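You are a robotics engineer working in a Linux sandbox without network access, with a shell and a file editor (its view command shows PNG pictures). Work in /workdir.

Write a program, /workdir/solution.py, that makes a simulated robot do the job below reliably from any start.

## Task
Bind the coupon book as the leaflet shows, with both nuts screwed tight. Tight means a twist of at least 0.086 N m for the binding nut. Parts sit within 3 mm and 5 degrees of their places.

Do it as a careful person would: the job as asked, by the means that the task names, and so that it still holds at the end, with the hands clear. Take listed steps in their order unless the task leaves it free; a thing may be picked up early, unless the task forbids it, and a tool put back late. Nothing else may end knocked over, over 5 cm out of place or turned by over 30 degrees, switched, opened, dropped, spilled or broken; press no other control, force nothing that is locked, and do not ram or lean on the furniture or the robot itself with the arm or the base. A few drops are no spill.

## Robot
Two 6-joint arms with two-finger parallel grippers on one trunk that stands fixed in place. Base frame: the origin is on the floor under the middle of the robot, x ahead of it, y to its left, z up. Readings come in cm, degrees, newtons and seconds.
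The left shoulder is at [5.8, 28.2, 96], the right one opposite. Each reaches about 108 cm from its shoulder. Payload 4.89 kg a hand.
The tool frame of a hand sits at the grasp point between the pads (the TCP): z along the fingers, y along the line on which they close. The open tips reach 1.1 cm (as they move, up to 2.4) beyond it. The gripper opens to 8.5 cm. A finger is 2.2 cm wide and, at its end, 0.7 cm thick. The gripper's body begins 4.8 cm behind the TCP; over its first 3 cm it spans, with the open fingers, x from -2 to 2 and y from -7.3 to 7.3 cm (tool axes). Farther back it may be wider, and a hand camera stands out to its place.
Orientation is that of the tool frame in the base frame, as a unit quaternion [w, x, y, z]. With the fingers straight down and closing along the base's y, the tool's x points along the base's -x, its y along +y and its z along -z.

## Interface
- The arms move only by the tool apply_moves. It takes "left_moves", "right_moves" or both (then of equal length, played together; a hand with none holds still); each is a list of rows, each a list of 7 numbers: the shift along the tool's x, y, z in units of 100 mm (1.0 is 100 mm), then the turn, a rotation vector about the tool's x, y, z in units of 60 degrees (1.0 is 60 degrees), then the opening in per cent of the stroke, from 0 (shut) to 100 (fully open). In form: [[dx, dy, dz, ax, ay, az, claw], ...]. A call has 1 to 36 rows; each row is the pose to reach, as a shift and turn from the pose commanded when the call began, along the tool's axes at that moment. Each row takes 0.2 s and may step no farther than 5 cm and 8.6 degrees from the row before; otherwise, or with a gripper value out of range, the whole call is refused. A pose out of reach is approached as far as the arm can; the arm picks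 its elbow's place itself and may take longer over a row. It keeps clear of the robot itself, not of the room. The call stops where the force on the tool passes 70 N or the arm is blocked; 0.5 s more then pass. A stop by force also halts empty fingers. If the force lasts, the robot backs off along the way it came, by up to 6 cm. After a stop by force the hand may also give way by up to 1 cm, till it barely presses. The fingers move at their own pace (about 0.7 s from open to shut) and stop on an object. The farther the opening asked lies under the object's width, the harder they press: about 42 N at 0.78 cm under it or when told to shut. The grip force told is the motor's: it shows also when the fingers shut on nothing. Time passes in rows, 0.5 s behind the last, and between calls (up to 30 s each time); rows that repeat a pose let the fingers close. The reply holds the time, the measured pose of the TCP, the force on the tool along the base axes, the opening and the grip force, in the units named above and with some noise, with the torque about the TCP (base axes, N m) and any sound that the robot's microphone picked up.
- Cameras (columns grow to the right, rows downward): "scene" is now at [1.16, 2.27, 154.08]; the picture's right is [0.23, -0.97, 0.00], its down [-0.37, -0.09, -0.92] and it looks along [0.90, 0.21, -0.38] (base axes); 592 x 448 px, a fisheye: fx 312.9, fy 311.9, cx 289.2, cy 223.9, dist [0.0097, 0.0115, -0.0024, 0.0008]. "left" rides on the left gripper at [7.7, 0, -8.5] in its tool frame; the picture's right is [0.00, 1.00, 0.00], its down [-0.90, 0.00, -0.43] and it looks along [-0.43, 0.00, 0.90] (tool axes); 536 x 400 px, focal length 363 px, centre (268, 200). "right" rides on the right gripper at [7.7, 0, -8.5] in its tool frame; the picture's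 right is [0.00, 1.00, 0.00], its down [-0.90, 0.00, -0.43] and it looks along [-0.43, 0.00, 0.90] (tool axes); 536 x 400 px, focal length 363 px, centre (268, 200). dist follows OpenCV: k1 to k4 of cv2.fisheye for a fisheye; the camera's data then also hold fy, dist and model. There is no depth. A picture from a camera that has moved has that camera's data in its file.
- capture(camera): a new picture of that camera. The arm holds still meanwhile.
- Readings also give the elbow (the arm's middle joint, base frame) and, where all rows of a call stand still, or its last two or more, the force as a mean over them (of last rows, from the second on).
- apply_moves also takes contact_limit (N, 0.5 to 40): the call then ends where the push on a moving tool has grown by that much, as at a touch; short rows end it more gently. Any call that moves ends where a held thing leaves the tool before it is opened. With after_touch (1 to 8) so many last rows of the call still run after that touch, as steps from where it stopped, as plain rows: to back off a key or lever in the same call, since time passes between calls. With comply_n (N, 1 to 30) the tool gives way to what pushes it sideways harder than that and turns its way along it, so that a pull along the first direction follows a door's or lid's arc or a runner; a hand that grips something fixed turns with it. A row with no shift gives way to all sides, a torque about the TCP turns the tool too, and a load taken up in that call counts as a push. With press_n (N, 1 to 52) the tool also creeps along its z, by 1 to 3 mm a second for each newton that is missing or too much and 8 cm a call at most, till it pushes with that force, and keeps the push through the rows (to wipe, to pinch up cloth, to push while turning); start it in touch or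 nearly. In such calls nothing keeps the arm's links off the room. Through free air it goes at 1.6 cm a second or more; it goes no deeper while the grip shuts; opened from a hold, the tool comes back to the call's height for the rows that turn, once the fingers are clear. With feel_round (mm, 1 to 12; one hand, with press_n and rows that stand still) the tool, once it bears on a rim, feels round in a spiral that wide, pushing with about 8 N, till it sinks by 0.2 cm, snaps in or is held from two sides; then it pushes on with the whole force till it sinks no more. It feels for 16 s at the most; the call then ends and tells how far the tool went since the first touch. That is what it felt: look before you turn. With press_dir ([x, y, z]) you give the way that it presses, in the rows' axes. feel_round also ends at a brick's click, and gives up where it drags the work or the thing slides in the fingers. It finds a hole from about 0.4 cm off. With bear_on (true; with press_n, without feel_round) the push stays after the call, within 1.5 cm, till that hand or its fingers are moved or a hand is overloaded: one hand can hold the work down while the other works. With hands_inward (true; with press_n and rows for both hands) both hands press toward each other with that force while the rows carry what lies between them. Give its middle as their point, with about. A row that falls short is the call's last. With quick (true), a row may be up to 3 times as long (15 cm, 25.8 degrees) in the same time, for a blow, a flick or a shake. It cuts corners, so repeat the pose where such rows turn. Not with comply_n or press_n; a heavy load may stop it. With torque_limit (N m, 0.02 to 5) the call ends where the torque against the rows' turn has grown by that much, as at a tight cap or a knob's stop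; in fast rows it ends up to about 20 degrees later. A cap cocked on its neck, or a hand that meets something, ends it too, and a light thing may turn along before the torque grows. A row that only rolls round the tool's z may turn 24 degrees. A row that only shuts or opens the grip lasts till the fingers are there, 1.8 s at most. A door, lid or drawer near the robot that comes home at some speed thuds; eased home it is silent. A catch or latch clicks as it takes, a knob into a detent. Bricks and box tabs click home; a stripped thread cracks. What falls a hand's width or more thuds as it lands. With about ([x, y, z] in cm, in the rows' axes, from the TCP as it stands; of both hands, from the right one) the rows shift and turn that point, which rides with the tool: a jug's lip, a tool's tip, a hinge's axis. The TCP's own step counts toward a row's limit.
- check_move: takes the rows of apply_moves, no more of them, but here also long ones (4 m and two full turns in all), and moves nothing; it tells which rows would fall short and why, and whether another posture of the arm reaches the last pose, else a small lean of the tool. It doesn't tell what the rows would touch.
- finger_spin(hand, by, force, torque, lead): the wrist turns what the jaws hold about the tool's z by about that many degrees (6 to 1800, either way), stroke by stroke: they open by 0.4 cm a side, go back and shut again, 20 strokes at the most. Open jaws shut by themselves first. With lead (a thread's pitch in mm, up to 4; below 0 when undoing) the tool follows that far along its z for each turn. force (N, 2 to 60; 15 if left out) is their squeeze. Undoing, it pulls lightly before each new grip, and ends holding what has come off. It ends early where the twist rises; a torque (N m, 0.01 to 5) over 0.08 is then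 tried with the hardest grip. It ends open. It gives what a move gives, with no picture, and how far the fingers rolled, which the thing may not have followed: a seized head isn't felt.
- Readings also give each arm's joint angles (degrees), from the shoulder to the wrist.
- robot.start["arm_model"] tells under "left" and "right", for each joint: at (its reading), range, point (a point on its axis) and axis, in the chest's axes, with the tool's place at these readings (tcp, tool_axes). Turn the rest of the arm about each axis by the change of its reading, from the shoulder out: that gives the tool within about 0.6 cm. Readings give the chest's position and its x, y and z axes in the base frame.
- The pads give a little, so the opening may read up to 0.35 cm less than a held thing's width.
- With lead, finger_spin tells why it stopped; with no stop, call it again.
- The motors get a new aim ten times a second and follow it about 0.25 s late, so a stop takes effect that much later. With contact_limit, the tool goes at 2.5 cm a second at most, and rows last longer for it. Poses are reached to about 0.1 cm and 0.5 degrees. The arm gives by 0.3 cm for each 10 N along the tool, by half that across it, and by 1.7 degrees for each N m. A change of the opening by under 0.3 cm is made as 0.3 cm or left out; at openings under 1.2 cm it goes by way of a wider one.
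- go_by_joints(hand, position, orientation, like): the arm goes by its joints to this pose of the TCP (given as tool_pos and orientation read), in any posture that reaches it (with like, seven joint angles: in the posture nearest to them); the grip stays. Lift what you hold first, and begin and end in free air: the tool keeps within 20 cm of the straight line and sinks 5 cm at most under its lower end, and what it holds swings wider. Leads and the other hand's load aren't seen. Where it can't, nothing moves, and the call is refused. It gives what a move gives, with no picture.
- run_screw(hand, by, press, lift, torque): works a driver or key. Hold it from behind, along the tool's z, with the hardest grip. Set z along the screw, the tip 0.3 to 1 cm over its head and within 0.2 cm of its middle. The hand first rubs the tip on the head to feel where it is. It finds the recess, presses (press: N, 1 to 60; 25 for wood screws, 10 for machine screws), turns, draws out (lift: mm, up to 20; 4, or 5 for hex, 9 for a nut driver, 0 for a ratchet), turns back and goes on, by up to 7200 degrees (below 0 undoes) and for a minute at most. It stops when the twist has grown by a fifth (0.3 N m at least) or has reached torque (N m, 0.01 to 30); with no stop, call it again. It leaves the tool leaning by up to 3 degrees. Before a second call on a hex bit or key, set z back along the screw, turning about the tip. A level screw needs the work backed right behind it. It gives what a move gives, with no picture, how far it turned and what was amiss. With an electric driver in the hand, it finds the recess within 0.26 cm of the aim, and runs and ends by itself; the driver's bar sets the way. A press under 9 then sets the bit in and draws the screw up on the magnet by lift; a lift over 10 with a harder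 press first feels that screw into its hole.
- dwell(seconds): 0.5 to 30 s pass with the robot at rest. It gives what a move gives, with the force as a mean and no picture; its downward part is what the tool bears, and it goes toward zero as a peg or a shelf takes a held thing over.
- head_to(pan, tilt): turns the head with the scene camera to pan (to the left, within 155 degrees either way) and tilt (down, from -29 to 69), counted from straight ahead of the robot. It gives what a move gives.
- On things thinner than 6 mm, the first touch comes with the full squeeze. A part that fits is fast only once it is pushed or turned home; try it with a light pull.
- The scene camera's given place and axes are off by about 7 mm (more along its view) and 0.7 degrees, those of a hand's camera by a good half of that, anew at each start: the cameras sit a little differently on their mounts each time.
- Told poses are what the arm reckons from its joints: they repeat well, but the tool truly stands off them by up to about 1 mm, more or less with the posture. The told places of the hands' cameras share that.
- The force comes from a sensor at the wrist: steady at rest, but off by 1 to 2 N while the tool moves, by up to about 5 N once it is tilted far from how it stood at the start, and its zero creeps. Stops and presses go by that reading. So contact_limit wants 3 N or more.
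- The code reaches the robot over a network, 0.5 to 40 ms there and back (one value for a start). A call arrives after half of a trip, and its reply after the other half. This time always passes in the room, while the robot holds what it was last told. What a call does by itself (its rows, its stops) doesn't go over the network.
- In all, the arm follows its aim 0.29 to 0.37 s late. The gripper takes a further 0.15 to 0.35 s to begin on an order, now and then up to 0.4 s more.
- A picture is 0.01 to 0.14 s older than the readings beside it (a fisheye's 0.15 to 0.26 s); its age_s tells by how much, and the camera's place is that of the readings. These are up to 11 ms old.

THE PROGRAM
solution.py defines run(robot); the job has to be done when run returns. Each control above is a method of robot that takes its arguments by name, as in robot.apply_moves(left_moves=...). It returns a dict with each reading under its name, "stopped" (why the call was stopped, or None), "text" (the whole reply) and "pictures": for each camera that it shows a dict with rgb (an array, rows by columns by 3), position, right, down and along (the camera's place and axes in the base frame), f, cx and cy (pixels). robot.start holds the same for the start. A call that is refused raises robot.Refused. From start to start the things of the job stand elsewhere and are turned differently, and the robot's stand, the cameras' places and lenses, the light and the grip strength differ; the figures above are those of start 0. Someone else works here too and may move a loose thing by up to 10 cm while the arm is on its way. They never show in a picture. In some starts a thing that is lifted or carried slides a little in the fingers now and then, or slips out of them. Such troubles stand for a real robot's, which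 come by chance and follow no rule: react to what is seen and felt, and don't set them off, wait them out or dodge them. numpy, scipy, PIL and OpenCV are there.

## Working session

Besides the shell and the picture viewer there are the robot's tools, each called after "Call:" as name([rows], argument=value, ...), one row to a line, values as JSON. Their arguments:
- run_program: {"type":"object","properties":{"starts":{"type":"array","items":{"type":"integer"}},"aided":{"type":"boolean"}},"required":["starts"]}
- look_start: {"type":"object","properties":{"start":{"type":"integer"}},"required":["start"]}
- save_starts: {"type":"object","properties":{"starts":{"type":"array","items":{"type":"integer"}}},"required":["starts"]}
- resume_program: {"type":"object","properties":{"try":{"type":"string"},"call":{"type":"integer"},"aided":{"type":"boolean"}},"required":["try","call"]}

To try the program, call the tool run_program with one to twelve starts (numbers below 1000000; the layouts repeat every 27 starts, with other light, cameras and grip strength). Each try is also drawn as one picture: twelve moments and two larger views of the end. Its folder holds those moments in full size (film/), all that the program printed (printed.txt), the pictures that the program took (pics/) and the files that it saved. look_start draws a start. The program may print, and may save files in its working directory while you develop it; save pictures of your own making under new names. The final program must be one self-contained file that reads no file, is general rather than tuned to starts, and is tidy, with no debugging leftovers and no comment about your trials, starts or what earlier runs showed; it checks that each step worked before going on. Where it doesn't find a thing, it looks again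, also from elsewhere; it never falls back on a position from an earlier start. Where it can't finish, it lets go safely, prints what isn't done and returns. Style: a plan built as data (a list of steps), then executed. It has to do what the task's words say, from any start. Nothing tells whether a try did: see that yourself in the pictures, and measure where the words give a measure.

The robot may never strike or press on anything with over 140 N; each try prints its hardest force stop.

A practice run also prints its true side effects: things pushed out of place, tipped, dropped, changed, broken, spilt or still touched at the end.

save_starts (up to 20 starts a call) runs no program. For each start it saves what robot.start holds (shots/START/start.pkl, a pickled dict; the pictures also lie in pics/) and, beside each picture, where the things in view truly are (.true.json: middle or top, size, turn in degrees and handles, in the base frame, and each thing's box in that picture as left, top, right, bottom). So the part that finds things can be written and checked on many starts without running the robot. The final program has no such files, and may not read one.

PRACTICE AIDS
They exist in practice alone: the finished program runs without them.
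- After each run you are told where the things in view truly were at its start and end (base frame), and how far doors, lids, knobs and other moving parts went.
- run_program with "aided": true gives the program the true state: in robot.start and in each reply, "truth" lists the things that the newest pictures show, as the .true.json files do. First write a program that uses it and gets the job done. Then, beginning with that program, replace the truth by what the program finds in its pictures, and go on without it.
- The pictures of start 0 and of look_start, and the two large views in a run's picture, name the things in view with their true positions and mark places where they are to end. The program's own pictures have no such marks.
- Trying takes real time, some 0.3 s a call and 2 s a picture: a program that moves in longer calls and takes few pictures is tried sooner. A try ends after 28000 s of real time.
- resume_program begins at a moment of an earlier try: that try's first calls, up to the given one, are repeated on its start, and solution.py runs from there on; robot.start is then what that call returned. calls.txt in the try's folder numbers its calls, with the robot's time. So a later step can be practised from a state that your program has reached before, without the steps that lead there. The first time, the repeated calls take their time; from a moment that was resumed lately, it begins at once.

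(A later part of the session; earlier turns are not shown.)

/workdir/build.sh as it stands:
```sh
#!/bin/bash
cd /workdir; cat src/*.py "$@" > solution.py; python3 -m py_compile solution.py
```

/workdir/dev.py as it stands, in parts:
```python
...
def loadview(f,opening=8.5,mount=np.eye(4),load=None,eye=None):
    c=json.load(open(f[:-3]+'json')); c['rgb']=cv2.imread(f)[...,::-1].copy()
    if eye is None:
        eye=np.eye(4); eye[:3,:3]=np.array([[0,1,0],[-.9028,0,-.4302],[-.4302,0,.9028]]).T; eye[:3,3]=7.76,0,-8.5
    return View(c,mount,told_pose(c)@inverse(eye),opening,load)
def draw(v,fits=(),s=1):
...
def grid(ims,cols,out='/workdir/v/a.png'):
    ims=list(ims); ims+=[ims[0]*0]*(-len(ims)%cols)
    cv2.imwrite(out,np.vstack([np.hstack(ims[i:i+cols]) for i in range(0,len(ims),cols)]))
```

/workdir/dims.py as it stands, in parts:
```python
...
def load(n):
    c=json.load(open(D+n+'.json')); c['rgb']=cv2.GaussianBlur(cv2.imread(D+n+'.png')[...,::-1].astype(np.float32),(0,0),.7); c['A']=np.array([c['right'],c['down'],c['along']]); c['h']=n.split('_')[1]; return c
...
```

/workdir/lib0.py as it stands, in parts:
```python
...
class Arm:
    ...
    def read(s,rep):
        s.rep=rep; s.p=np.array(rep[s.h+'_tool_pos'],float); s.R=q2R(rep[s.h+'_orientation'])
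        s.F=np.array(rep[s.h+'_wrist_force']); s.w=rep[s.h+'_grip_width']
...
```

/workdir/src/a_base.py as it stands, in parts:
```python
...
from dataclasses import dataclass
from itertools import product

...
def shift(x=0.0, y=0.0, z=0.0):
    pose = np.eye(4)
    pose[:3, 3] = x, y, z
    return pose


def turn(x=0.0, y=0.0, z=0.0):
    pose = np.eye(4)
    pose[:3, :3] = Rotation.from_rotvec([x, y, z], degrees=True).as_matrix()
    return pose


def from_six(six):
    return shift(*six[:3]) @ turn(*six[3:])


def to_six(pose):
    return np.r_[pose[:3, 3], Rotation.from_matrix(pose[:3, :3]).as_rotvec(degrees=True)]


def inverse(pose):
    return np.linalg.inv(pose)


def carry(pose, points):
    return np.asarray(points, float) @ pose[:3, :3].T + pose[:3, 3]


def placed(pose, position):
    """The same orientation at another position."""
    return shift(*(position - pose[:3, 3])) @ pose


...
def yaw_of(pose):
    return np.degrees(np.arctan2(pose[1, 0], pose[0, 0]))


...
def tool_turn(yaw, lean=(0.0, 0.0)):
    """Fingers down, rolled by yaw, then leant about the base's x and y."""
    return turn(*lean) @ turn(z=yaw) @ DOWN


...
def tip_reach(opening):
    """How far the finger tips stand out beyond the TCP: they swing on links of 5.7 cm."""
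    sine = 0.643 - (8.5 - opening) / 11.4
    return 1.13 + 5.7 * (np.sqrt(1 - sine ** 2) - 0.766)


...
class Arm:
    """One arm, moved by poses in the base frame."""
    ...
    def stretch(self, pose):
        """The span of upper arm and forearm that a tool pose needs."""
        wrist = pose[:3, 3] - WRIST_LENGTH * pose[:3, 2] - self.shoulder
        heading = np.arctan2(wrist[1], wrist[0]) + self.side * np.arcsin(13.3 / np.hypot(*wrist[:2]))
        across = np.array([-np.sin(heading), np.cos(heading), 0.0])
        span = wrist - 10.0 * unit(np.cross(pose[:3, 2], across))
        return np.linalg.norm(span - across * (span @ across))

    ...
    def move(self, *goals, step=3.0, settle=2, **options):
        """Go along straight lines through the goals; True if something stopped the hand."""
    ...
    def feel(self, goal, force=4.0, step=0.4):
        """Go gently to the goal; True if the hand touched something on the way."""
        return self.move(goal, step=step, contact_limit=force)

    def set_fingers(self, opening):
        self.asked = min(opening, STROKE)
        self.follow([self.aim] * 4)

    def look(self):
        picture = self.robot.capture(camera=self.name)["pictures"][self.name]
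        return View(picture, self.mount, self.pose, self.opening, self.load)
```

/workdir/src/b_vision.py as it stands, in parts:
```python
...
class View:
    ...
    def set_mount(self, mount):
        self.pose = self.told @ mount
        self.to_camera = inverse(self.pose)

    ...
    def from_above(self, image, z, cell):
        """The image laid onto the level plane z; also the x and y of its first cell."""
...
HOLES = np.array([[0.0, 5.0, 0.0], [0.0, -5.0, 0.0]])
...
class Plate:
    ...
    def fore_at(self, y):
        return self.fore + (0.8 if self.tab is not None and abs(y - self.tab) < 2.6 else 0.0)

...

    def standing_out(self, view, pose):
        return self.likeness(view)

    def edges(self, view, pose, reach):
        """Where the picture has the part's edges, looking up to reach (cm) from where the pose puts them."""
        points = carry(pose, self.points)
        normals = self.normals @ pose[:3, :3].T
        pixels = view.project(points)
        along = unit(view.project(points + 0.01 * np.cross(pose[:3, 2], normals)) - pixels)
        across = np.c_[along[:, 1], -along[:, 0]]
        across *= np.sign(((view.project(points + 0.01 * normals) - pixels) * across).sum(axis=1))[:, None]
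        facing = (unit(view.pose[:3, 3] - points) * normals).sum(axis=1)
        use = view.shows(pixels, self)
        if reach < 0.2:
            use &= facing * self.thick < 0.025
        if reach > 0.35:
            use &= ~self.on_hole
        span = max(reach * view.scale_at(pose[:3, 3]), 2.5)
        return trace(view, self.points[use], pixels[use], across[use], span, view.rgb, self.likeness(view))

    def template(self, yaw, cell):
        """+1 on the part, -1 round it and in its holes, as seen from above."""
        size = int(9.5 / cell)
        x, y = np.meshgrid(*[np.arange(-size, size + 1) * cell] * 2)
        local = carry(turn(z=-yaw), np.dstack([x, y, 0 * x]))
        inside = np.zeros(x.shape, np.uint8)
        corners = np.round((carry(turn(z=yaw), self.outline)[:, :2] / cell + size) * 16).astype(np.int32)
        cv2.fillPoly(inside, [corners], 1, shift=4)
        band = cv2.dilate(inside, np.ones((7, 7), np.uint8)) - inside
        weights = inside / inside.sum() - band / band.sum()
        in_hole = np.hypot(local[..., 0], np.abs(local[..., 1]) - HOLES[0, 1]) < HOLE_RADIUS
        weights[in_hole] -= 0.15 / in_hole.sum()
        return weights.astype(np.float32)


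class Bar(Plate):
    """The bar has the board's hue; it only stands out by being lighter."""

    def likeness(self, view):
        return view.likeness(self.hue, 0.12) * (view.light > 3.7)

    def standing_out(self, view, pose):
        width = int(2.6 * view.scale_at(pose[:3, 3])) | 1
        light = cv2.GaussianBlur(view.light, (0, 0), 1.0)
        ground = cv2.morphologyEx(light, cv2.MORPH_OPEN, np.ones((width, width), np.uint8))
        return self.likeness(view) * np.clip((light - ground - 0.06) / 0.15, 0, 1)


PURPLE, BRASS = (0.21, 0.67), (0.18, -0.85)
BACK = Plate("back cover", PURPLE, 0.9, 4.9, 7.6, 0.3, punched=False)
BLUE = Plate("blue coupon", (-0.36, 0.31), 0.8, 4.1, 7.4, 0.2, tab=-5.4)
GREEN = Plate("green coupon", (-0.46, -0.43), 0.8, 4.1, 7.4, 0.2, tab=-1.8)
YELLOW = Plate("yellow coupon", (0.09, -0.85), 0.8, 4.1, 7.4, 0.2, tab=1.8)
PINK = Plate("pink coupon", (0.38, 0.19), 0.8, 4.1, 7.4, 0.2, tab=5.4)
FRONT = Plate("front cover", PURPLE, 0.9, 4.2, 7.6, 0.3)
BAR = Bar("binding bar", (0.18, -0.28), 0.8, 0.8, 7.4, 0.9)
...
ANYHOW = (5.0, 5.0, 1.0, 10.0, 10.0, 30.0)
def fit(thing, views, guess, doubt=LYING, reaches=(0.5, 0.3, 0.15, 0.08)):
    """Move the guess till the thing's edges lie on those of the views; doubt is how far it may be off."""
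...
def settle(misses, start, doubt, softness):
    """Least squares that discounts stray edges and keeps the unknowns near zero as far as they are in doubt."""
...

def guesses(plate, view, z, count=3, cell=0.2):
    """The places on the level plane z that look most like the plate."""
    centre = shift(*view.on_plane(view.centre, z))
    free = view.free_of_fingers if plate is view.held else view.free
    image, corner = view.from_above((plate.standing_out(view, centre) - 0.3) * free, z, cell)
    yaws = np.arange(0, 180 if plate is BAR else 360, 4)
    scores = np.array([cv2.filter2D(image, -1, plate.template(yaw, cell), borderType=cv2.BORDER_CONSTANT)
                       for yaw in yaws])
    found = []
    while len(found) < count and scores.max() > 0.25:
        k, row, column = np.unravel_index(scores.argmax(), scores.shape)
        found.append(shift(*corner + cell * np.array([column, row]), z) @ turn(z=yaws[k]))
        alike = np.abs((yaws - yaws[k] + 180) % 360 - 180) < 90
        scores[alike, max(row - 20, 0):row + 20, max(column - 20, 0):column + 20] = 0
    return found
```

Call:
run_program(starts=[0,2,5,7,9,10,12,15,18,20,21,26])

```text
start 0: the program ran to its end; ended at 23 s after 12 calls; force stops 0; side effects: none; picture: runs/009_start0/film.png
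truly, at the start (base frame, cm): blue coupon middle [76.3, 6.7, 75.6], turned -90.0 degrees; green coupon middle [67.4, -36.3, 75.6], turned -90.0 degrees; yellow coupon middle [67.5, 6.7, 75.6], turned -90.0 degrees; pink coupon middle [76.2, -36.3, 75.6], turned -90.0 degrees; front cover middle [85.5, 6.7, 75.6], turned -90.0 degrees; binding bar middle [86.2, -41.3, 75.0], turned -61.0 degrees; binding nut middle [94.8, -12.8, 75.0], turned -93.0 degrees; binding nut middle [93.1, -33.8, 75.2], turned 122.0 degrees; back cover middle [78.7, -14.8, 76.0], turned -90.0 degrees; brown work board middle [78.7, -14.8, 74.7], turned -90.0 degrees
truly, at the end (base frame, cm): blue coupon middle [76.3, 6.7, 75.6], turned -90.0 degrees; green coupon middle [67.4, -36.3, 75.6], turned -90.0 degrees; yellow coupon middle [67.5, 6.7, 75.6], turned -90.0 degrees; pink coupon middle [76.2, -36.3, 75.6], turned -90.0 degrees; front cover middle [85.5, 6.7, 75.6], turned -90.0 degrees; binding bar middle [86.2, -41.3, 75.0], turned -61.0 degrees; binding nut middle [94.8, -12.8, 75.0], turned -93.0 degrees; back cover middle [78.7, -14.8, 76.0], turned -90.0 degrees; brown work board middle [78.7, -14.8, 74.7], turned -90.0 degrees
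70.31515132876198 [-0.01  0.01  0.02  0.05 -0.01 -0.24] None
74.59282896078722 [ 0.06  0.    0.04  0.21 -0.01 -0.2 ] None
71.89785597948416 [ 0.01  0.    0.07 -0.02 -0.17  0.08] None
70.81112377538024 [ 0.08 -0.01  0.03 -0.1  -0.09  0.06] None

start 2: the program ran to its end; ended at 23 s after 12 calls; force stops 0; side effects: none; picture: runs/009_start2/film.png
truly, at the start (base frame, cm): blue coupon middle [81.3, 16.7, 75.6], turned -90.0 degrees; green coupon middle [72.4, -26.3, 75.6], turned -90.0 degrees; yellow coupon middle [72.5, 16.7, 75.6], turned -90.0 degrees; pink coupon middle [81.2, -26.3, 75.6], turned -90.0 degrees; front cover middle [90.5, 16.7, 75.6], turned -90.0 degrees; binding bar middle [74.3, -1.1, 75.0], turned 95.0 degrees; binding nut middle [92.8, -14.1, 75.2], turned 21.0 degrees; back cover middle [83.7, -4.8, 76.0], turned -90.0 degrees; brown work board middle [83.7, -4.8, 74.7], turned -90.0 degrees
truly, at the end (base frame, cm): blue coupon middle [81.3, 16.7, 75.6], turned -90.0 degrees; green coupon middle [72.4, -26.3, 75.6], turned -90.0 degrees; yellow coupon middle [72.5, 16.7, 75.6], turned -90.0 degrees; pink coupon middle [81.2, -26.3, 75.6], turned -90.0 degrees; front cover middle [90.5, 16.7, 75.6], turned -90.0 degrees; binding bar middle [74.3, -1.1, 75.0], turned 95.0 degrees; binding nut middle [92.8, -14.1, 75.2], turned 21.0 degrees
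70.3140801101715 [-0.01  0.03  0.05 -0.21 -0.17  0.2 ] None
74.61617376903807 [-0.02 -0.01  0.04  0.21 -0.01 -0.2 ] None
71.92223819275642 [ 0.05 -0.03  0.07  0.18 -0.01 -0.04] None
70.84161633582202 [ 0.09  0.05  0.08  0.19  0.   -0.12] None

start 5: the program ran to its end; ended at 23 s after 12 calls; force stops 0; side effects: none; picture: runs/009_start5/film.png
truly, at the start (base frame, cm): blue coupon middle [86.3, 21.7, 75.6], turned -90.0 degrees; green coupon middle [77.4, -21.3, 75.6], turned -90.0 degrees; yellow coupon middle [77.5, 21.7, 75.6], turned -90.0 degrees; pink coupon middle [86.2, -21.3, 75.6], turned -90.0 degrees; front cover middle [95.5, 21.7, 75.6], turned -90.0 degrees; binding bar middle [92.9, -24.1, 75.0], turned -81.0 degrees; binding nut middle [84.7, -10.3, 75.2], turned -33.0 degrees; binding nut middle [72.2, 11.2, 74.9], turned -75.0 degrees; back cover middle [88.7, 0.2, 76.0], turned -90.0 degrees; brown work board middle [88.7, 0.2, 74.7], turned -90.0 degrees
truly, at the end (base frame, cm): blue coupon middle [86.3, 21.7, 75.6], turned -90.0 degrees; green coupon middle [77.4, -21.3, 75.6], turned -90.0 degrees; yellow coupon middle [77.5, 21.7, 75.6], turned -90.0 degrees; pink coupon middle [86.2, -21.3, 75.6], turned -90.0 degrees; front cover middle [95.5, 21.7, 75.6], turned -90.0 degrees; binding bar middle [92.9, -24.1, 75.0], turned -81.0 degrees; binding nut middle [84.7, -10.3, 75.2], turned -33.0 degrees; binding nut middle [72.2, 11.2, 74.9], turned -75.0 degrees
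70.46806763970379 [-0.06  0.06  0.02  0.1  -0.09 -0.06] None
74.75785742329157 [ 0.01 -0.03 -0.   -0.08  0.08 -0.02] None
71.92474123666689 [ 0.02 -0.05  0.08  0.25 -0.09 -0.03] None
70.84415399843235 [ 0.02  0.    0.   -0.11 -0.01 -0.27] None

start 7: the program ran to its end; ended at 23 s after 12 calls; force stops 0; side effects: none; picture: runs/009_start7/film.png
truly, at the start (base frame, cm): blue coupon middle [76.3, 16.7, 75.6], turned -90.0 degrees; green coupon middle [67.4, -26.3, 75.6], turned -90.0 degrees; yellow coupon middle [67.5, 16.7, 75.6], turned -90.0 degrees; pink coupon middle [76.2, -26.3, 75.6], turned -90.0 degrees; front cover middle [85.5, 16.7, 75.6], turned -90.0 degrees; binding bar middle [64.0, -6.2, 75.0], turned 84.0 degrees; binding nut middle [94.8, -24.1, 75.0], turned -160.0 degrees; binding nut middle [95.0, 19.4, 74.9], turned 49.0 degrees; back cover middle [78.7, -4.8, 76.0], turned -90.0 degrees; brown work board middle [78.7, -4.8, 74.7], turned -90.0 degrees
truly, at the end (base frame, cm): blue coupon middle [76.3, 16.7, 75.6], turned -90.0 degrees; green coupon middle [67.4, -26.3, 75.6], turned -90.0 degrees; yellow coupon middle [67.5, 16.7, 75.6], turned -90.0 degrees; pink coupon middle [76.2, -26.3, 75.6], turned -90.0 degrees; front cover middle [85.5, 16.7, 75.6], turned -90.0 degrees; binding bar middle [64.0, -6.2, 75.0], turned 84.0 degrees
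70.45578472453005 [-0.04  0.04  0.01 -0.05 -0.17  0.24] None
74.75361671606863 [ 0.02  0.05  0.04  0.15  0.08 -0.3 ] None
71.92583705164564 [-0.02 -0.08  0.01  0.02  0.15 -0.08] None
70.84309484412182 [-0.02  0.02 -0.01 -0.06  0.07 -0.1 ] None

start 9: the program ran to its end; ended at 24 s after 12 calls; force stops 0; side effects: none; picture: runs/009_start9/film.png
truly, at the start (base frame, cm): blue coupon middle [86.3, 6.7, 75.6], turned -90.0 degrees; green coupon middle [77.4, -36.3, 75.6], turned -90.0 degrees; yellow coupon middle [77.5, 6.7, 75.6], turned -90.0 degrees; pink coupon middle [86.2, -36.3, 75.6], turned -90.0 degrees; front cover middle [95.5, 6.7, 75.6], turned -90.0 degrees; binding bar middle [96.4, -25.2, 75.0], turned 179.0 degrees; binding nut middle [93.1, -33.1, 75.2], turned -95.0 degrees; binding nut middle [79.5, -18.9, 75.2], turned 138.0 degrees
truly, at the end (base frame, cm): blue coupon middle [86.3, 6.7, 75.6], turned -90.0 degrees; green coupon middle [77.4, -36.3, 75.6], turned -90.0 degrees; yellow coupon middle [77.5, 6.7, 75.6], turned -90.0 degrees; pink coupon middle [86.2, -36.3, 75.6], turned -90.0 degrees; front cover middle [95.5, 6.7, 75.6], turned -90.0 degrees; binding bar middle [96.4, -25.2, 75.0], turned 179.0 degrees; binding nut middle [79.5, -18.9, 75.2], turned 138.0 degrees
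70.34667770223223 [-0.07  0.    0.01  0.05 -0.17 -0.24] None
74.63842326698848 [-0.07  0.03  0.02  0.05 -0.17 -0.24] None
71.90853782681029 [ 0.02 -0.04  0.05  0.04  0.08  0.18] None
70.820281342035 [-0.03 -0.04  0.01  0.04  0.08  0.18] None

start 10: the program ran to its end; ended at 23 s after 12 calls; force stops 0; side effects: none; picture: runs/009_start10/film.png
truly, at the start (base frame, cm): blue coupon middle [81.3, 6.7, 75.6], turned -90.0 degrees; green coupon middle [72.4, -36.3, 75.6], turned -90.0 degrees; yellow coupon middle [72.5, 6.7, 75.6], turned -90.0 degrees; pink coupon middle [81.2, -36.3, 75.6], turned -90.0 degrees; front cover middle [90.5, 6.7, 75.6], turned -90.0 degrees; binding bar middle [75.6, -12.8, 75.0], turned -80.0 degrees; binding nut middle [65.8, 5.0, 74.6], turned 89.0 degrees; back cover middle [83.7, -14.8, 76.0], turned -90.0 degrees; brown work board middle [83.7, -14.8, 74.7], turned -90.0 degrees
truly, at the end (base frame, cm): blue coupon middle [81.3, 6.7, 75.6], turned -90.0 degrees; green coupon middle [72.4, -36.3, 75.6], turned -90.0 degrees; yellow coupon middle [72.5, 6.7, 75.6], turned -90.0 degrees; pink coupon middle [81.2, -36.3, 75.6], turned -90.0 degrees; front cover middle [90.5, 6.7, 75.6], turned -90.0 degrees; binding bar middle [75.6, -12.8, 75.0], turned -80.0 degrees; binding nut middle [65.8, 5.0, 74.6], turned 89.0 degrees
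70.31830484348002 [ 0.01 -0.01  0.04  0.02 -0.17 -0.08] None
74.60189347534507 [ 0.01  0.04  0.    0.02 -0.17 -0.08] None
71.92200558579745 [ 0.04 -0.04  0.04 -0.27 -0.27  0.11] None
70.8279175700597 [ 0.02 -0.05 -0.03 -0.11  0.24  0.14] None

start 12: the program ran to its end; ended at 23 s after 12 calls; force stops 0; side effects: none; picture: runs/009_start12/film.png
truly, at the start (base frame, cm): blue coupon middle [81.3, 1.7, 75.6], turned -90.0 degrees; green coupon middle [72.4, -41.3, 75.6], turned -90.0 degrees; yellow coupon middle [72.5, 1.7, 75.6], turned -90.0 degrees; pink coupon middle [81.2, -41.3, 75.6], turned -90.0 degrees; front cover middle [90.5, 1.7, 75.6], turned -90.0 degrees; binding bar middle [75.5, -20.6, 75.0], turned 97.0 degrees; binding nut middle [90.5, -30.1, 75.2], turned -168.0 degrees; binding nut middle [69.6, -17.5, 75.2], turned -34.0 degrees
truly, at the end (base frame, cm): blue coupon middle [81.3, 1.7, 75.6], turned -90.0 degrees; green coupon middle [72.4, -41.3, 75.6], turned -90.0 degrees; yellow coupon middle [72.5, 1.7, 75.6], turned -90.0 degrees; pink coupon middle [81.2, -41.3, 75.6], turned -90.0 degrees; front cover middle [90.5, 1.7, 75.6], turned -90.0 degrees; binding bar middle [75.5, -20.6, 75.0], turned 97.0 degrees; binding nut middle [69.6, -17.5, 75.2], turned -34.0 degrees; back cover middle [83.7, -19.8, 76.0], turned -90.0 degrees; brown work board middle [83.7, -19.8, 74.7], turned -90.0 degrees
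70.38517611108826 [-0.05  0.    0.03 -0.3  -0.17 -0.15] None
74.6664099508563 [-0.05 -0.04  0.01  0.22 -0.09  0.13] None
71.88055799820432 [-0.   -0.06 -0.    0.03 -0.09  0.25] None
70.78920295058612 [ 0.   -0.06  0.01 -0.05 -0.17  0.24] None

start 15: the program ran to its end; ended at 22 s after 12 calls; force stops 0; side effects: none; picture: runs/009_start15/film.png
truly, at the start (base frame, cm): blue coupon middle [81.3, 6.7, 75.6], turned -90.0 degrees; green coupon middle [72.4, -36.3, 75.6], turned -90.0 degrees; yellow coupon middle [72.5, 6.7, 75.6], turned -90.0 degrees; pink coupon middle [81.2, -36.3, 75.6], turned -90.0 degrees; front cover middle [90.5, 6.7, 75.6], turned -90.0 degrees; binding bar middle [93.7, -33.9, 75.0], turned -168.0 degrees; binding nut middle [66.9, -10.9, 74.9], turned 71.0 degrees; binding nut middle [93.7, -22.4, 75.2], turned -99.0 degrees; back cover middle [83.7, -14.8, 76.0], turned -90.0 degrees; brown work board middle [83.7, -14.8, 74.7], turned -90.0 degrees
truly, at the end (base frame, cm): blue coupon middle [81.3, 6.7, 75.6], turned -90.0 degrees; green coupon middle [72.4, -36.3, 75.6], turned -90.0 degrees; yellow coupon middle [72.5, 6.7, 75.6], turned -90.0 degrees; pink coupon middle [81.2, -36.3, 75.6], turned -90.0 degrees; front cover middle [90.5, 6.7, 75.6], turned -90.0 degrees; binding bar middle [93.7, -33.9, 75.0], turned -168.0 degrees; binding nut middle [66.9, -10.9, 74.9], turned 71.0 degrees
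70.38082789885291 [ 0.02  0.03  0.05 -0.14 -0.17 -0.11] None
74.66006147093304 [-0.01  0.02 -0.03  0.08  0.24  0.02] None
71.88979924208776 [-0.02  0.01 -0.04 -0.01 -0.09  0.41] None
70.79864675982124 [-0.02  0.01  0.04 -0.01 -0.09  0.41] None

start 18: the program ran to its end; ended at 23 s after 12 calls; force stops 0; side effects: none; picture: runs/009_start18/film.png
truly, at the start (base frame, cm): blue coupon middle [81.3, 16.7, 75.6], turned -90.0 degrees; green coupon middle [72.4, -26.3, 75.6], turned -90.0 degrees; yellow coupon middle [72.5, 16.7, 75.6], turned -90.0 degrees; pink coupon middle [81.2, -26.3, 75.6], turned -90.0 degrees; front cover middle [90.5, 16.7, 75.6], turned -90.0 degrees; binding bar middle [97.2, -31.0, 75.0], turned 3.0 degrees; binding nut middle [73.9, -6.7, 75.2], turned 29.0 degrees; binding nut middle [96.7, -26.5, 75.2], turned 72.0 degrees; back cover middle [83.7, -4.8, 76.0], turned -90.0 degrees; brown work board middle [83.7, -4.8, 74.7], turned -90.0 degrees
truly, at the end (base frame, cm): blue coupon middle [81.3, 16.7, 75.6], turned -90.0 degrees; green coupon middle [72.4, -26.3, 75.6], turned -90.0 degrees; yellow coupon middle [72.5, 16.7, 75.6], turned -90.0 degrees; pink coupon middle [81.2, -26.3, 75.6], turned -90.0 degrees; front cover middle [90.5, 16.7, 75.6], turned -90.0 degrees; binding bar middle [97.2, -31.0, 75.0], turned 3.0 degrees; binding nut middle [73.9, -6.7, 75.2], turned 29.0 degrees
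70.31719612292417 [-0.02  0.    0.06  0.1  -0.09 -0.06] None
74.61455062366397 [ 0.01  0.07  0.05  0.1  -0.09 -0.06] None
71.89830744395924 [-0.06  0.    0.09  0.16  0.16  0.04] None
70.81841146090035 [-0.03  0.03  0.03  0.04  0.08  0.18] None

start 20: the program ran to its end; ended at 23 s after 12 calls; force stops 0; side effects: none; picture: runs/009_start20/film.png
truly, at the start (base frame, cm): blue coupon middle [76.3, 6.7, 75.6], turned -90.0 degrees; green coupon middle [67.4, -36.3, 75.6], turned -90.0 degrees; yellow coupon middle [67.4, 6.7, 75.6], turned -90.0 degrees; pink coupon middle [76.3, -36.3, 75.6], turned -90.0 degrees; front cover middle [85.4, 6.7, 75.6], turned -90.0 degrees; binding bar middle [84.2, -44.8, 75.0], turned 103.0 degrees; binding nut middle [89.9, -36.5, 75.2], turned -130.0 degrees; binding nut middle [89.5, -43.6, 75.2], turned 39.0 degrees; back cover middle [78.7, -14.8, 76.0], turned -90.0 degrees; brown work board middle [78.7, -14.8, 74.7], turned -90.0 degrees
truly, at the end (base frame, cm): blue coupon middle [76.3, 6.7, 75.6], turned -90.0 degrees; green coupon middle [67.4, -36.3, 75.6], turned -90.0 degrees; yellow coupon middle [67.4, 6.7, 75.6], turned -90.0 degrees; pink coupon middle [76.3, -36.3, 75.6], turned -90.0 degrees; front cover middle [85.4, 6.7, 75.6], turned -90.0 degrees; binding bar middle [84.2, -44.8, 75.0], turned 103.0 degrees; back cover middle [78.7, -14.8, 76.0], turned -90.0 degrees; brown work board middle [78.7, -14.8, 74.7], turned -90.0 degrees
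70.359307000126 [-0.01 -0.03  0.02 -0.19  0.    0.12] None
74.64187127350668 [ 0.   -0.03  0.03 -0.19  0.    0.12] None
71.90503982406605 [0.   0.   0.05 0.04 0.24 0.18] None
70.8139001151658 [ 0.05 -0.06  0.06  0.06  0.07  0.1 ] None

start 21: the program ran to its end; ended at 23 s after 12 calls; force stops 0; side effects: none; picture: runs/009_start21/film.png
truly, at the start (base frame, cm): blue coupon middle [76.3, 1.7, 75.6], turned -90.0 degrees; green coupon middle [67.4, -41.3, 75.6], turned -90.0 degrees; yellow coupon middle [67.5, 1.7, 75.6], turned -90.0 degrees; pink coupon middle [76.2, -41.3, 75.6], turned -90.0 degrees; front cover middle [85.5, 1.7, 75.6], turned -90.0 degrees; binding bar middle [91.2, -47.4, 75.0], turned -60.0 degrees; binding nut middle [67.4, -24.7, 75.2], turned 135.0 degrees; binding nut middle [91.5, -26.1, 75.2], turned -8.0 degrees; back cover middle [78.7, -19.8, 76.0], turned -90.0 degrees; brown work board middle [78.7, -19.8, 74.7], turned -90.0 degrees
truly, at the end (base frame, cm): blue coupon middle [76.3, 1.7, 75.6], turned -90.0 degrees; green coupon middle [67.4, -41.3, 75.6], turned -90.0 degrees; yellow coupon middle [67.5, 1.7, 75.6], turned -90.0 degrees; pink coupon middle [76.2, -41.3, 75.6], turned -90.0 degrees; front cover middle [85.5, 1.7, 75.6], turned -90.0 degrees; binding bar middle [91.2, -47.4, 75.0], turned -60.0 degrees; back cover middle [78.7, -19.8, 76.0], turned -90.0 degrees; brown work board middle [78.7, -19.8, 74.7], turned -90.0 degrees
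70.4186649182396 [-0.02  0.03  0.07 -0.06  0.07 -0.1 ] None
74.72136084850663 [ 0.01  0.04  0.05  0.04  0.   -0.16] None
71.93443983308859 [ 0.03  0.04  0.07 -0.03 -0.09 -0.25] None
70.8557289197552 [0.05 0.03 0.04 0.04 0.08 0.18] None

start 26: the program ran to its end; ended at 23 s after 12 calls; force stops 0; side effects: none; picture: runs/009_start26/film.png
truly, at the start (base frame, cm): blue coupon middle [86.3, 16.7, 75.6], turned -90.0 degrees; green coupon middle [77.4, -26.3, 75.6], turned -90.0 degrees; yellow coupon middle [77.5, 16.7, 75.6], turned -90.0 degrees; pink coupon middle [86.2, -26.3, 75.6], turned -90.0 degrees; front cover middle [95.5, 16.7, 75.6], turned -90.0 degrees; binding bar middle [74.9, -4.7, 75.0], turned -61.0 degrees; binding nut middle [82.9, -6.3, 75.2], turned 46.0 degrees; binding nut middle [91.2, -15.0, 75.2], turned 69.0 degrees
truly, at the end (base frame, cm): blue coupon middle [86.3, 16.7, 75.6], turned -90.0 degrees; green coupon middle [77.4, -26.3, 75.6], turned -90.0 degrees; yellow coupon middle [77.5, 16.7, 75.6], turned -90.0 degrees; pink coupon middle [86.2, -26.3, 75.6], turned -90.0 degrees; front cover middle [95.5, 16.7, 75.6], turned -90.0 degrees; binding bar middle [74.9, -4.7, 75.0], turned -61.0 degrees; binding nut middle [82.9, -6.3, 75.2], turned 46.0 degrees; binding nut middle [91.2, -15.0, 75.2], turned 69.0 degrees
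70.48290989770828 [-0.    0.05  0.09 -0.21 -0.17  0.2 ] None
74.77204930821296 [ 0.06 -0.02  0.    0.19  0.   -0.12] None
71.90744927766536 [-0.03 -0.04  0.1  -0.06  0.07 -0.1 ] None
70.83380270964744 [ 0.01  0.08  0.03 -0.14 -0.01 -0.11] None
```

```bash
cd /workdir; cat >> dev.py <<'E'
def truth(s):
    th={}
    for k in (s%27,s%27+27):
        for c in ['scene','left','right']:
            try: d=json.load(open(f'/workdir/shots/{k}/pics/000_{c}.true.json'))
            except: continue
            for t in d['things']: th.setdefault((t['name'],tuple(np.round(t['centre'][:2]))),t)
    return list(th.values())
PL=[BACK,BLUE,GREEN,YELLOW,PINK,FRONT,BAR]
def truepose(s,p):
    T={t['name']:t for t in truth(s)}
    if p is BACK: return shift(*np.add(T['blue coupon']['centre'],[4.4,-21.5,-.7]))
    t=T[p.name]; return shift(*t['centre'][:2],(74.6 if p is BAR else 75.5)+p.thick)@turn(z=t['yaw']+90)@shift((p.fore_at(p.tab or 0)-p.spine)/2)
E
cat > t1.py <<'E'
from dev import *
import collections
st=collections.defaultdict(list)
t0=time.process_time()
for d in sorted(glob.glob('runs/009_*')):
    s=int(d.split('start')[1])
    vs=[loadview(f) for f in sorted(glob.glob(d+'/pics/*t.png')) if '/000' not in f]
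    for p in PL:
        tp=truepose(s,p); good=[];bad=[]
        for v in vs:
            for g in guesses(p,v,tp[2,3]):
                f=fit(p,[v],g,doubt=(5,5,.4,.5,.5,30)); e=to_six(inverse(tp)@f.pose)
                if p is BAR: e[5]=(e[5]+90)%180-90
                (good if np.linalg.norm(e[:2])<.9 and abs(e[5])<3 else bad).append((f.matched,round(f.quality,2),f.pose[:2,3].round().tolist(),round(yaw_of(f.pose))))
        k=lambda x:x[:2]
        print(s,p.name[:5],max(good,key=k)[:2] if good else None,'bad',max(bad,key=k) if bad else '',end=' | ')
    print()
print(time.process_time()-t0)
vs=[loadview(f) for s in (7,21) for f in sorted(glob.glob(f'runs/009_start{s}/pics/*t.png')) if '/000' not in f]
grid([draw(v) for v in vs[:4]+vs[6:]],3)
E
python3 t1.py
```

```text
0 back  (102, 1.0) bad (102, 1.0, [76.0, -15.0], -180) | 0 blue  (121, 1.0) bad (83, 0.7, [75.0, 6.0], 180) | 0 green (81, 1.0) bad (55, 0.69, [66.0, -36.0], -180) | 0 yello (28, 0.7) bad (23, 0.46, [66.0, 4.0], -180) | 0 pink  (90, 1.0) bad (60, 0.62, [74.0, -36.0], 180) | 0 front (118, 1.0) bad (98, 0.8, [84.0, 6.0], 180) | 0 bindi (62, 1.0) bad (31, 0.5, [88.0, -46.0], 29) | 
10 back  (102, 1.0) bad (102, 1.0, [82.0, -15.0], -180) | 10 blue  (114, 0.91) bad (83, 0.67, [81.0, 6.0], 180) | 10 green (80, 0.96) bad (53, 0.65, [71.0, -37.0], -180) | 10 yello (56, 0.93) bad (41, 0.69, [72.0, 6.0], 179) | 10 pink  (118, 0.95) bad (85, 0.68, [80.0, -37.0], -180) | 10 front (73, 0.91) bad (78, 0.66, [82.0, -16.0], -180) | 10 bindi (61, 1.0) bad (36, 0.59, [101.0, -6.0], -1) | 
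12 back  (102, 1.0) bad (102, 1.0, [82.0, -20.0], -180) | 12 blue  (123, 0.98) bad (83, 0.67, [80.0, 2.0], -180) | 12 green (77, 1.0) bad (50, 0.64, [71.0, -41.0], -180) | 12 yello (71, 1.0) bad (44, 0.61, [71.0, 1.0], -180) | 12 pink  (124, 1.0) bad (84, 0.69, [80.0, -41.0], 180) | 12 front (80, 1.0) bad (61, 0.76, [89.0, 2.0], -180) | 12 bindi (62, 1.0) bad (29, 0.47, [75.0, -16.0], 7) | 
15 back  (102, 1.0) bad (102, 1.0, [82.0, -15.0], 180) | 15 blue  (125, 1.0) bad (83, 0.67, [80.0, 6.0], 180) | 15 green (82, 1.0) bad (55, 0.69, [71.0, -36.0], 180) | 15 yello (59, 1.0) bad (40, 0.78, [71.0, 6.0], 180) | 15 pink  (123, 1.0) bad (84, 0.67, [80.0, -37.0], 180) | 15 front (80, 1.0) bad (69, 0.57, [86.0, -15.0], 0) | 15 bindi (57, 1.0) bad (36, 0.58, [87.0, 6.0], 0) | 
18 back  (102, 1.0) bad (102, 1.0, [82.0, -5.0], 180) | 18 blue  (124, 1.0) bad (84, 0.67, [80.0, 17.0], 180) | 18 green (51, 0.96) bad (33, 0.75, [71.0, -27.0], 180) | 18 yello (82, 1.0) bad (56, 0.69, [71.0, 17.0], 179) | 18 pink  (114, 0.92) bad (84, 0.69, [79.0, -27.0], -180) | 18 front (80, 1.0) bad (78, 0.65, [85.0, -5.0], 0) | 18 bindi (31, 0.53) bad (37, 0.65, [94.0, -31.0], 93) | 
2 back  (102, 1.0) bad (102, 1.0, [82.0, -5.0], -180) | 2 blue  (124, 1.0) bad (84, 0.67, [81.0, 17.0], -179) | 2 green (52, 0.93) bad (35, 0.66, [72.0, -26.0], -180) | 2 yello (82, 1.0) bad (55, 0.68, [72.0, 17.0], -180) | 2 pink  (119, 0.96) bad (84, 0.69, [80.0, -26.0], -180) | 2 front (80, 1.0) bad (78, 0.63, [82.0, -5.0], -180) | 2 bindi (61, 1.0) bad (32, 0.55, [87.0, 17.0], 1) | 
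20 back  (102, 1.0) bad (102, 1.0, [77.0, -15.0], 180) | 20 blue  (121, 1.0) bad (83, 0.7, [75.0, 6.0], -180) | 20 green (80, 1.0) bad (53, 0.65, [67.0, -37.0], 180) | 20 yello (41, 0.95) bad (23, 0.46, [66.0, 4.0], -179) | 20 pink  (121, 1.0) bad (84, 0.7, [75.0, -37.0], -180) | 20 front (118, 1.0) bad (98, 0.8, [84.0, 6.0], -180) | 20 bindi (98, 0.99) bad (52, 0.53, [84.0, -41.0], 13) | 
21 back  (102, 1.0) bad (102, 1.0, [77.0, -20.0], -180) | 21 blue  (121, 1.0) bad (83, 0.7, [75.0, 1.0], -180) | 21 green (68, 1.0) bad (42, 0.58, [66.0, -41.0], -180) | 21 yello (56, 1.0) bad (17, 0.25, [65.0, 1.0], -174) | 21 pink  (120, 1.0) bad (84, 0.71, [75.0, -41.0], -180) | 21 front (119, 1.0) bad (98, 0.82, [84.0, 1.0], -180) | 21 bindi (42, 1.0) bad (48, 0.48, [82.0, 5.0], 0) | 
26 back  (99, 0.97) bad (99, 0.97, [87.0, -5.0], 180) | 26 blue  (118, 1.0) bad (84, 0.67, [85.0, 17.0], 180) | 26 green (120, 0.99) bad (85, 0.72, [76.0, -26.0], 180) | 26 yello (125, 1.0) bad (85, 0.71, [76.0, 17.0], 180) | 26 pink  (119, 0.99) bad (84, 0.68, [85.0, -26.0], 180) | 26 front (79, 1.0) bad (76, 0.64, [87.0, -5.0], -180) | 26 bindi (77, 1.0) bad (56, 0.58, [77.0, -8.0], 29) | 
5 back  (61, 0.94) bad (61, 0.94, [87.0, 0.0], 180) | 5 blue  (119, 1.0) bad (83, 0.66, [85.0, 22.0], 180) | 5 green (126, 1.0) bad (82, 0.68, [76.0, -21.0], 180) | 5 yello (125, 1.0) bad (86, 0.72, [77.0, 22.0], -180) | 5 pink  (120, 0.99) bad (84, 0.68, [85.0, -21.0], 180) | 5 front (73, 1.0) bad (75, 0.64, [87.0, -1.0], 180) | 5 bindi (46, 1.0) bad (37, 0.6, [92.0, 22.0], 0) | 
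7 back  (102, 1.0) bad (102, 1.0, [77.0, -5.0], -180) | 7 blue  (120, 1.0) bad (83, 0.7, [75.0, 17.0], -180) | 7 green (33, 0.82) bad (15, 0.31, [66.0, -23.0], -180) | 7 yello (80, 0.99) bad (54, 0.68, [66.0, 17.0], -180) | 7 pink  (115, 1.0) bad (84, 0.71, [75.0, -26.0], -180) | 7 front (118, 1.0) bad (98, 0.8, [84.0, 17.0], -180) | 7 bindi None bad (39, 0.68, [105.0, -10.0], 176) | 
9 back  (98, 0.96) bad (98, 0.96, [87.0, -15.0], 180) | 9 blue  (119, 0.98) bad (83, 0.67, [84.0, 7.0], -180) | 9 green (125, 1.0) bad (83, 0.7, [76.0, -36.0], 180) | 9 yello (121, 0.99) bad (83, 0.69, [76.0, 7.0], -180) | 9 pink  (117, 0.98) bad (84, 0.67, [85.0, -36.0], 179) | 9 front None bad (61, 0.52, [90.0, -15.0], 0) | 9 bindi (43, 0.96) bad (27, 0.51, [105.0, -32.0], 179) | 
95.720560063
```

View /workdir/v/a.png

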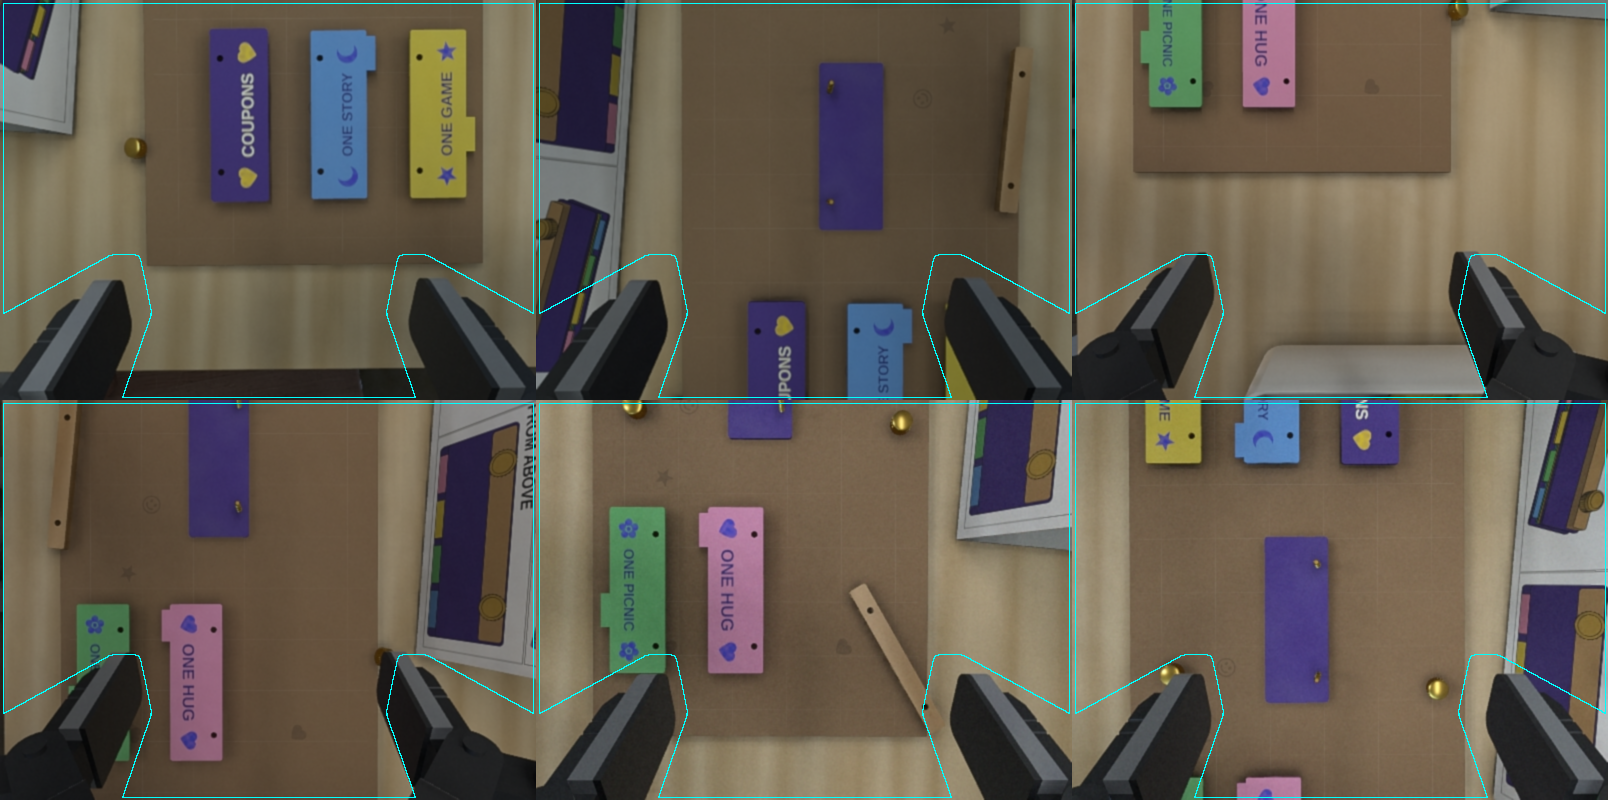

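```bash
cd /workdir; python3 - <<'E'
s=open('src/b_vision.py').read()
a=s.index('    def standing_out(self, view, pose):\n        return self.likeness(view)'); b=s.index('    def edges(self')
s=s[:a]+s[b:]
a=s.index('class Bar(Plate)'); b=s.index('PURPLE, BRASS')
s=s[:a].rstrip('\n')+'''

    def guesses(self, view, z, cell=0.25):
        """The places on the level plane z that look most like the part."""
        likeness = self.likeness(view) * view.free
        if likeness.sum() < 500:
            return []
        image, corner = view.from_above(likeness - 0.3 * view.free, z, cell)
        yaws = np.arange(0, 360, 5)
        scores = np.array([cv2.filter2D(image, -1, self.template(yaw, cell), borderType=cv2.BORDER_CONSTANT)
                           for yaw in yaws])
        found = []
        while len(found) < 4 and scores.max() > 0.35:
            k, row, column = np.unravel_index(scores.argmax(), scores.shape)
            found.append(shift(*corner + cell * np.array([column, row]), z) @ turn(z=yaws[k]))
            alike = np.abs((yaws - yaws[k] + 180) % 360 - 180) < 90
            scores[alike, max(row - 20, 0):row + 20, max(column - 20, 0):column + 20] = 0
        return found


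class Bar(Plate):
    """The bar has the hue of board and table; it is told by its two dark holes."""

    def likeness(self, view):
        return view.likeness(self.hue, 0.12) * (view.light > 3.7)

    def guesses(self, view, z, cell=0.08):
        light, corner = view.from_above(view.light, z, cell)
        wood, _ = view.from_above(self.likeness(view) * view.free, z, cell)
        ring = np.zeros((17, 17), np.uint8)
        cv2.circle(ring, (8, 8), 7, 1)
        depth = cv2.erode(light, ring) - cv2.blur(light, (3, 3))
        dark = (depth > 0.25) & (cv2.filter2D(wood, -1, ring / ring.sum()) > 0.6)
        centres = cv2.connectedComponentsWithStats(dark.astype(np.uint8))[3][1:] * cell + corner
        return [shift(*(a + b) / 2, z) @ turn(z=np.degrees(np.arctan2(*(b - a)[::-1])) - 90)
                for a, b in combinations(centres, 2) if abs(np.linalg.norm(b - a) - 10) < 0.5]


'''+s[b:]
a=s.index('def guesses(plate, view')
s=s[:a].rstrip('\n')+'\n'
s=s.replace('band = cv2.dilate(inside, np.ones((7, 7), np.uint8))','band = cv2.dilate(inside, np.ones((5, 5), np.uint8))')
open('src/b_vision.py','w').write(s)
s=open('src/a_base.py').read()
s=s.replace('from itertools import product','from itertools import combinations, product')
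open('src/a_base.py','w').write(s)
E
cat > x2.py <<'E'


def aimed(arm, orientation, point, seen_at):
    camera = orientation @ arm.eye @ arm.mount
    return placed(orientation, point - carry(camera, seen_at))

def calibrate(arm, plate, pose):
    s=arm.side; views=[]
    for yaw, lean, seen in [(90*s,(-25*s,0),(0,-2,19)),(0,(0,0),(0,-2.5,17)),(-90*s,(0,0),(0,-2,19)),(90*s,(-15*s,0),(-7*s,-4,27))]:
        g=aimed(arm,tool_turn(yaw,lean),carry(pose,plate.middle),seen); print('stretch',round(arm.stretch(g),1))
        arm.move(g,step=4.5); views.append(arm.look())
    fits=[fit(plate,[v],pose,ANYHOW,(0.9,0.5,0.3,0.15,0.08)) for v in views]
    edges=[f.edges[0] for f in fits]; print([round(f.quality,2) for f in fits])
    def misses(t):
        for v in views: v.set_mount(from_six(t[:6]))
        return np.concatenate([e.misses(pose@from_six(t[6:])) for e in edges])
    t=settle(misses,np.zeros(12),np.r_[.3,.3,.3,.4,.4,.4,5,5,1,.1,.1,30],3.0)
    print(t.round(3),np.abs(misses(t)).mean())
    arm.mount=from_six(t[:6]); return pose@from_six(t[6:])

def grip_on(plate,end,tilt,offset,depth):
    fore=plate.fore_at(-end*offset); width=plate.spine+fore
    t=np.radians(max(tilt,.1)); sunk=depth-plate.thick/2
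    middle=(min(sunk/np.tan(t),2.2/np.cos(t)-sunk*np.tan(t))-sunk*np.tan(t))/2
    return shift(plate.spine-width/2,-end*(offset+middle),-depth)@turn(x=end*tilt)@tool_turn(-90*end)@shift(1.1,0,-tip_reach(width)),width

def run(robot):
    np.set_printoptions(precision=3,suppress=True,linewidth=150)
    L,R=arms=[Arm(robot,n) for n in ('left','right')]
    park=lambda a: a.move(shift(0,0,max(0,88-a.aim[2,3]))@a.aim,shift(55,42*a.side,98)@tool_turn(90*a.side),step=4.5)
    for a in arms: park(a)
    b=np.array([78.7,-9.8,0])
    P={BACK:shift(80.7,-9.8,74.9),BLUE:shift(78.35,11.7,75.7),YELLOW:shift(69.5,11.7,75.7),FRONT:shift(87.15,11.7,75.8),GREEN:shift(69.45,-31.3,75.7),PINK:shift(78.3,-31.3,75.7),BAR:shift(86.7,-27.8,75.5)@turn(z=-26)}
    P[YELLOW]=calibrate(L,YELLOW,P[YELLOW]); P[GREEN]=calibrate(R,GREEN,P[GREEN])
    book={}
    for a in arms:
        park(L if a is R else R)
        a.move(aimed(a,tool_turn(90*a.side,(-15*a.side,0)),carry(P[BACK],BACK.middle),(0,-2,17)))
        f=fit(BACK,[a.look()],P[BACK]); book[a]=f.pose; print('book',to_six(f.pose),f.quality)
    park(R); h=0
    for plate,a,err in [(BLUE,L,0),(GREEN,R,0),(YELLOW,L,0),(PINK,R,0),(FRONT,L,0),(BAR,R,0)]:
        end=-a.side
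        G,w=grip_on(plate,end,15,1.8,plate.thick+(.6 if plate is not BAR else -.15))
        a.asked=w+1.3
        a.move(shift(0,0,5)@P[plate]@G); f=fit(plate,[a.look()],P[plate]); P[plate]=f.pose; print(plate.name,to_six(f.pose),f.quality)
        a.move(shift(0,0,1.5)@P[plate]@G,settle=0); print(' touch',a.feel(P[plate]@G))
        a.set_fingers(w-.5); print(' grip',a.opening,a.squeeze)
        a.load=(plate,inverse(G))
        a.move(shift(0,0,5)@a.aim,step=1.5); v=a.look(); f=fit(plate,[v],a.pose@inverse(G),ANYHOW); held=inverse(a.pose)@f.pose
        print(' held',to_six(G@held),f.quality); a.load=(plate,held)
        B=book[a]; place=B@inverse(held)
        a.move(aimed(a,place@shift(*[0,0,0]) if 0 else placed(place,np.zeros(3)),carry(B,[0,0,2]),(-7.2*a.side*(1 if plate is not BAR else .6),-3.7,19.5))); v=a.look()
        print(' view',to_six(inverse(place)@a.pose))
        hover=B@shift(0,0,2.5+.3+plate.thick)@inverse(held)
        a.move(shift(0,0,2)@hover,hover,step=1.5); v=a.look(); f=fit(plate,[v],a.pose@held,ANYHOW)
        print(' hover',carry(inverse(B)@f.pose,HOLES)-HOLES,f.quality)
        low=B@shift(0,0,h+plate.thick+(.75 if plate is not BAR else .08))@inverse(held)
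        print(' touch',a.feel(low,step=.2),a.force); v=a.look(); f=fit(plate,[v],a.pose@held,ANYHOW)
        print(' low',carry(inverse(B)@f.pose,HOLES)-HOLES,f.quality,to_six(inverse(a.pose@held)@f.pose))
        a.set_fingers(w+1); a.load=None; a.move(shift(0,0,5)@a.aim,step=1.5); h+=plate.thick
        f=fit(plate,[a.look()],B@shift(0,0,h),ANYHOW); print(' rest',to_six(inverse(B)@f.pose),f.quality)
        park(a)
E
./build.sh x2.py
```

```text
(no output)
```

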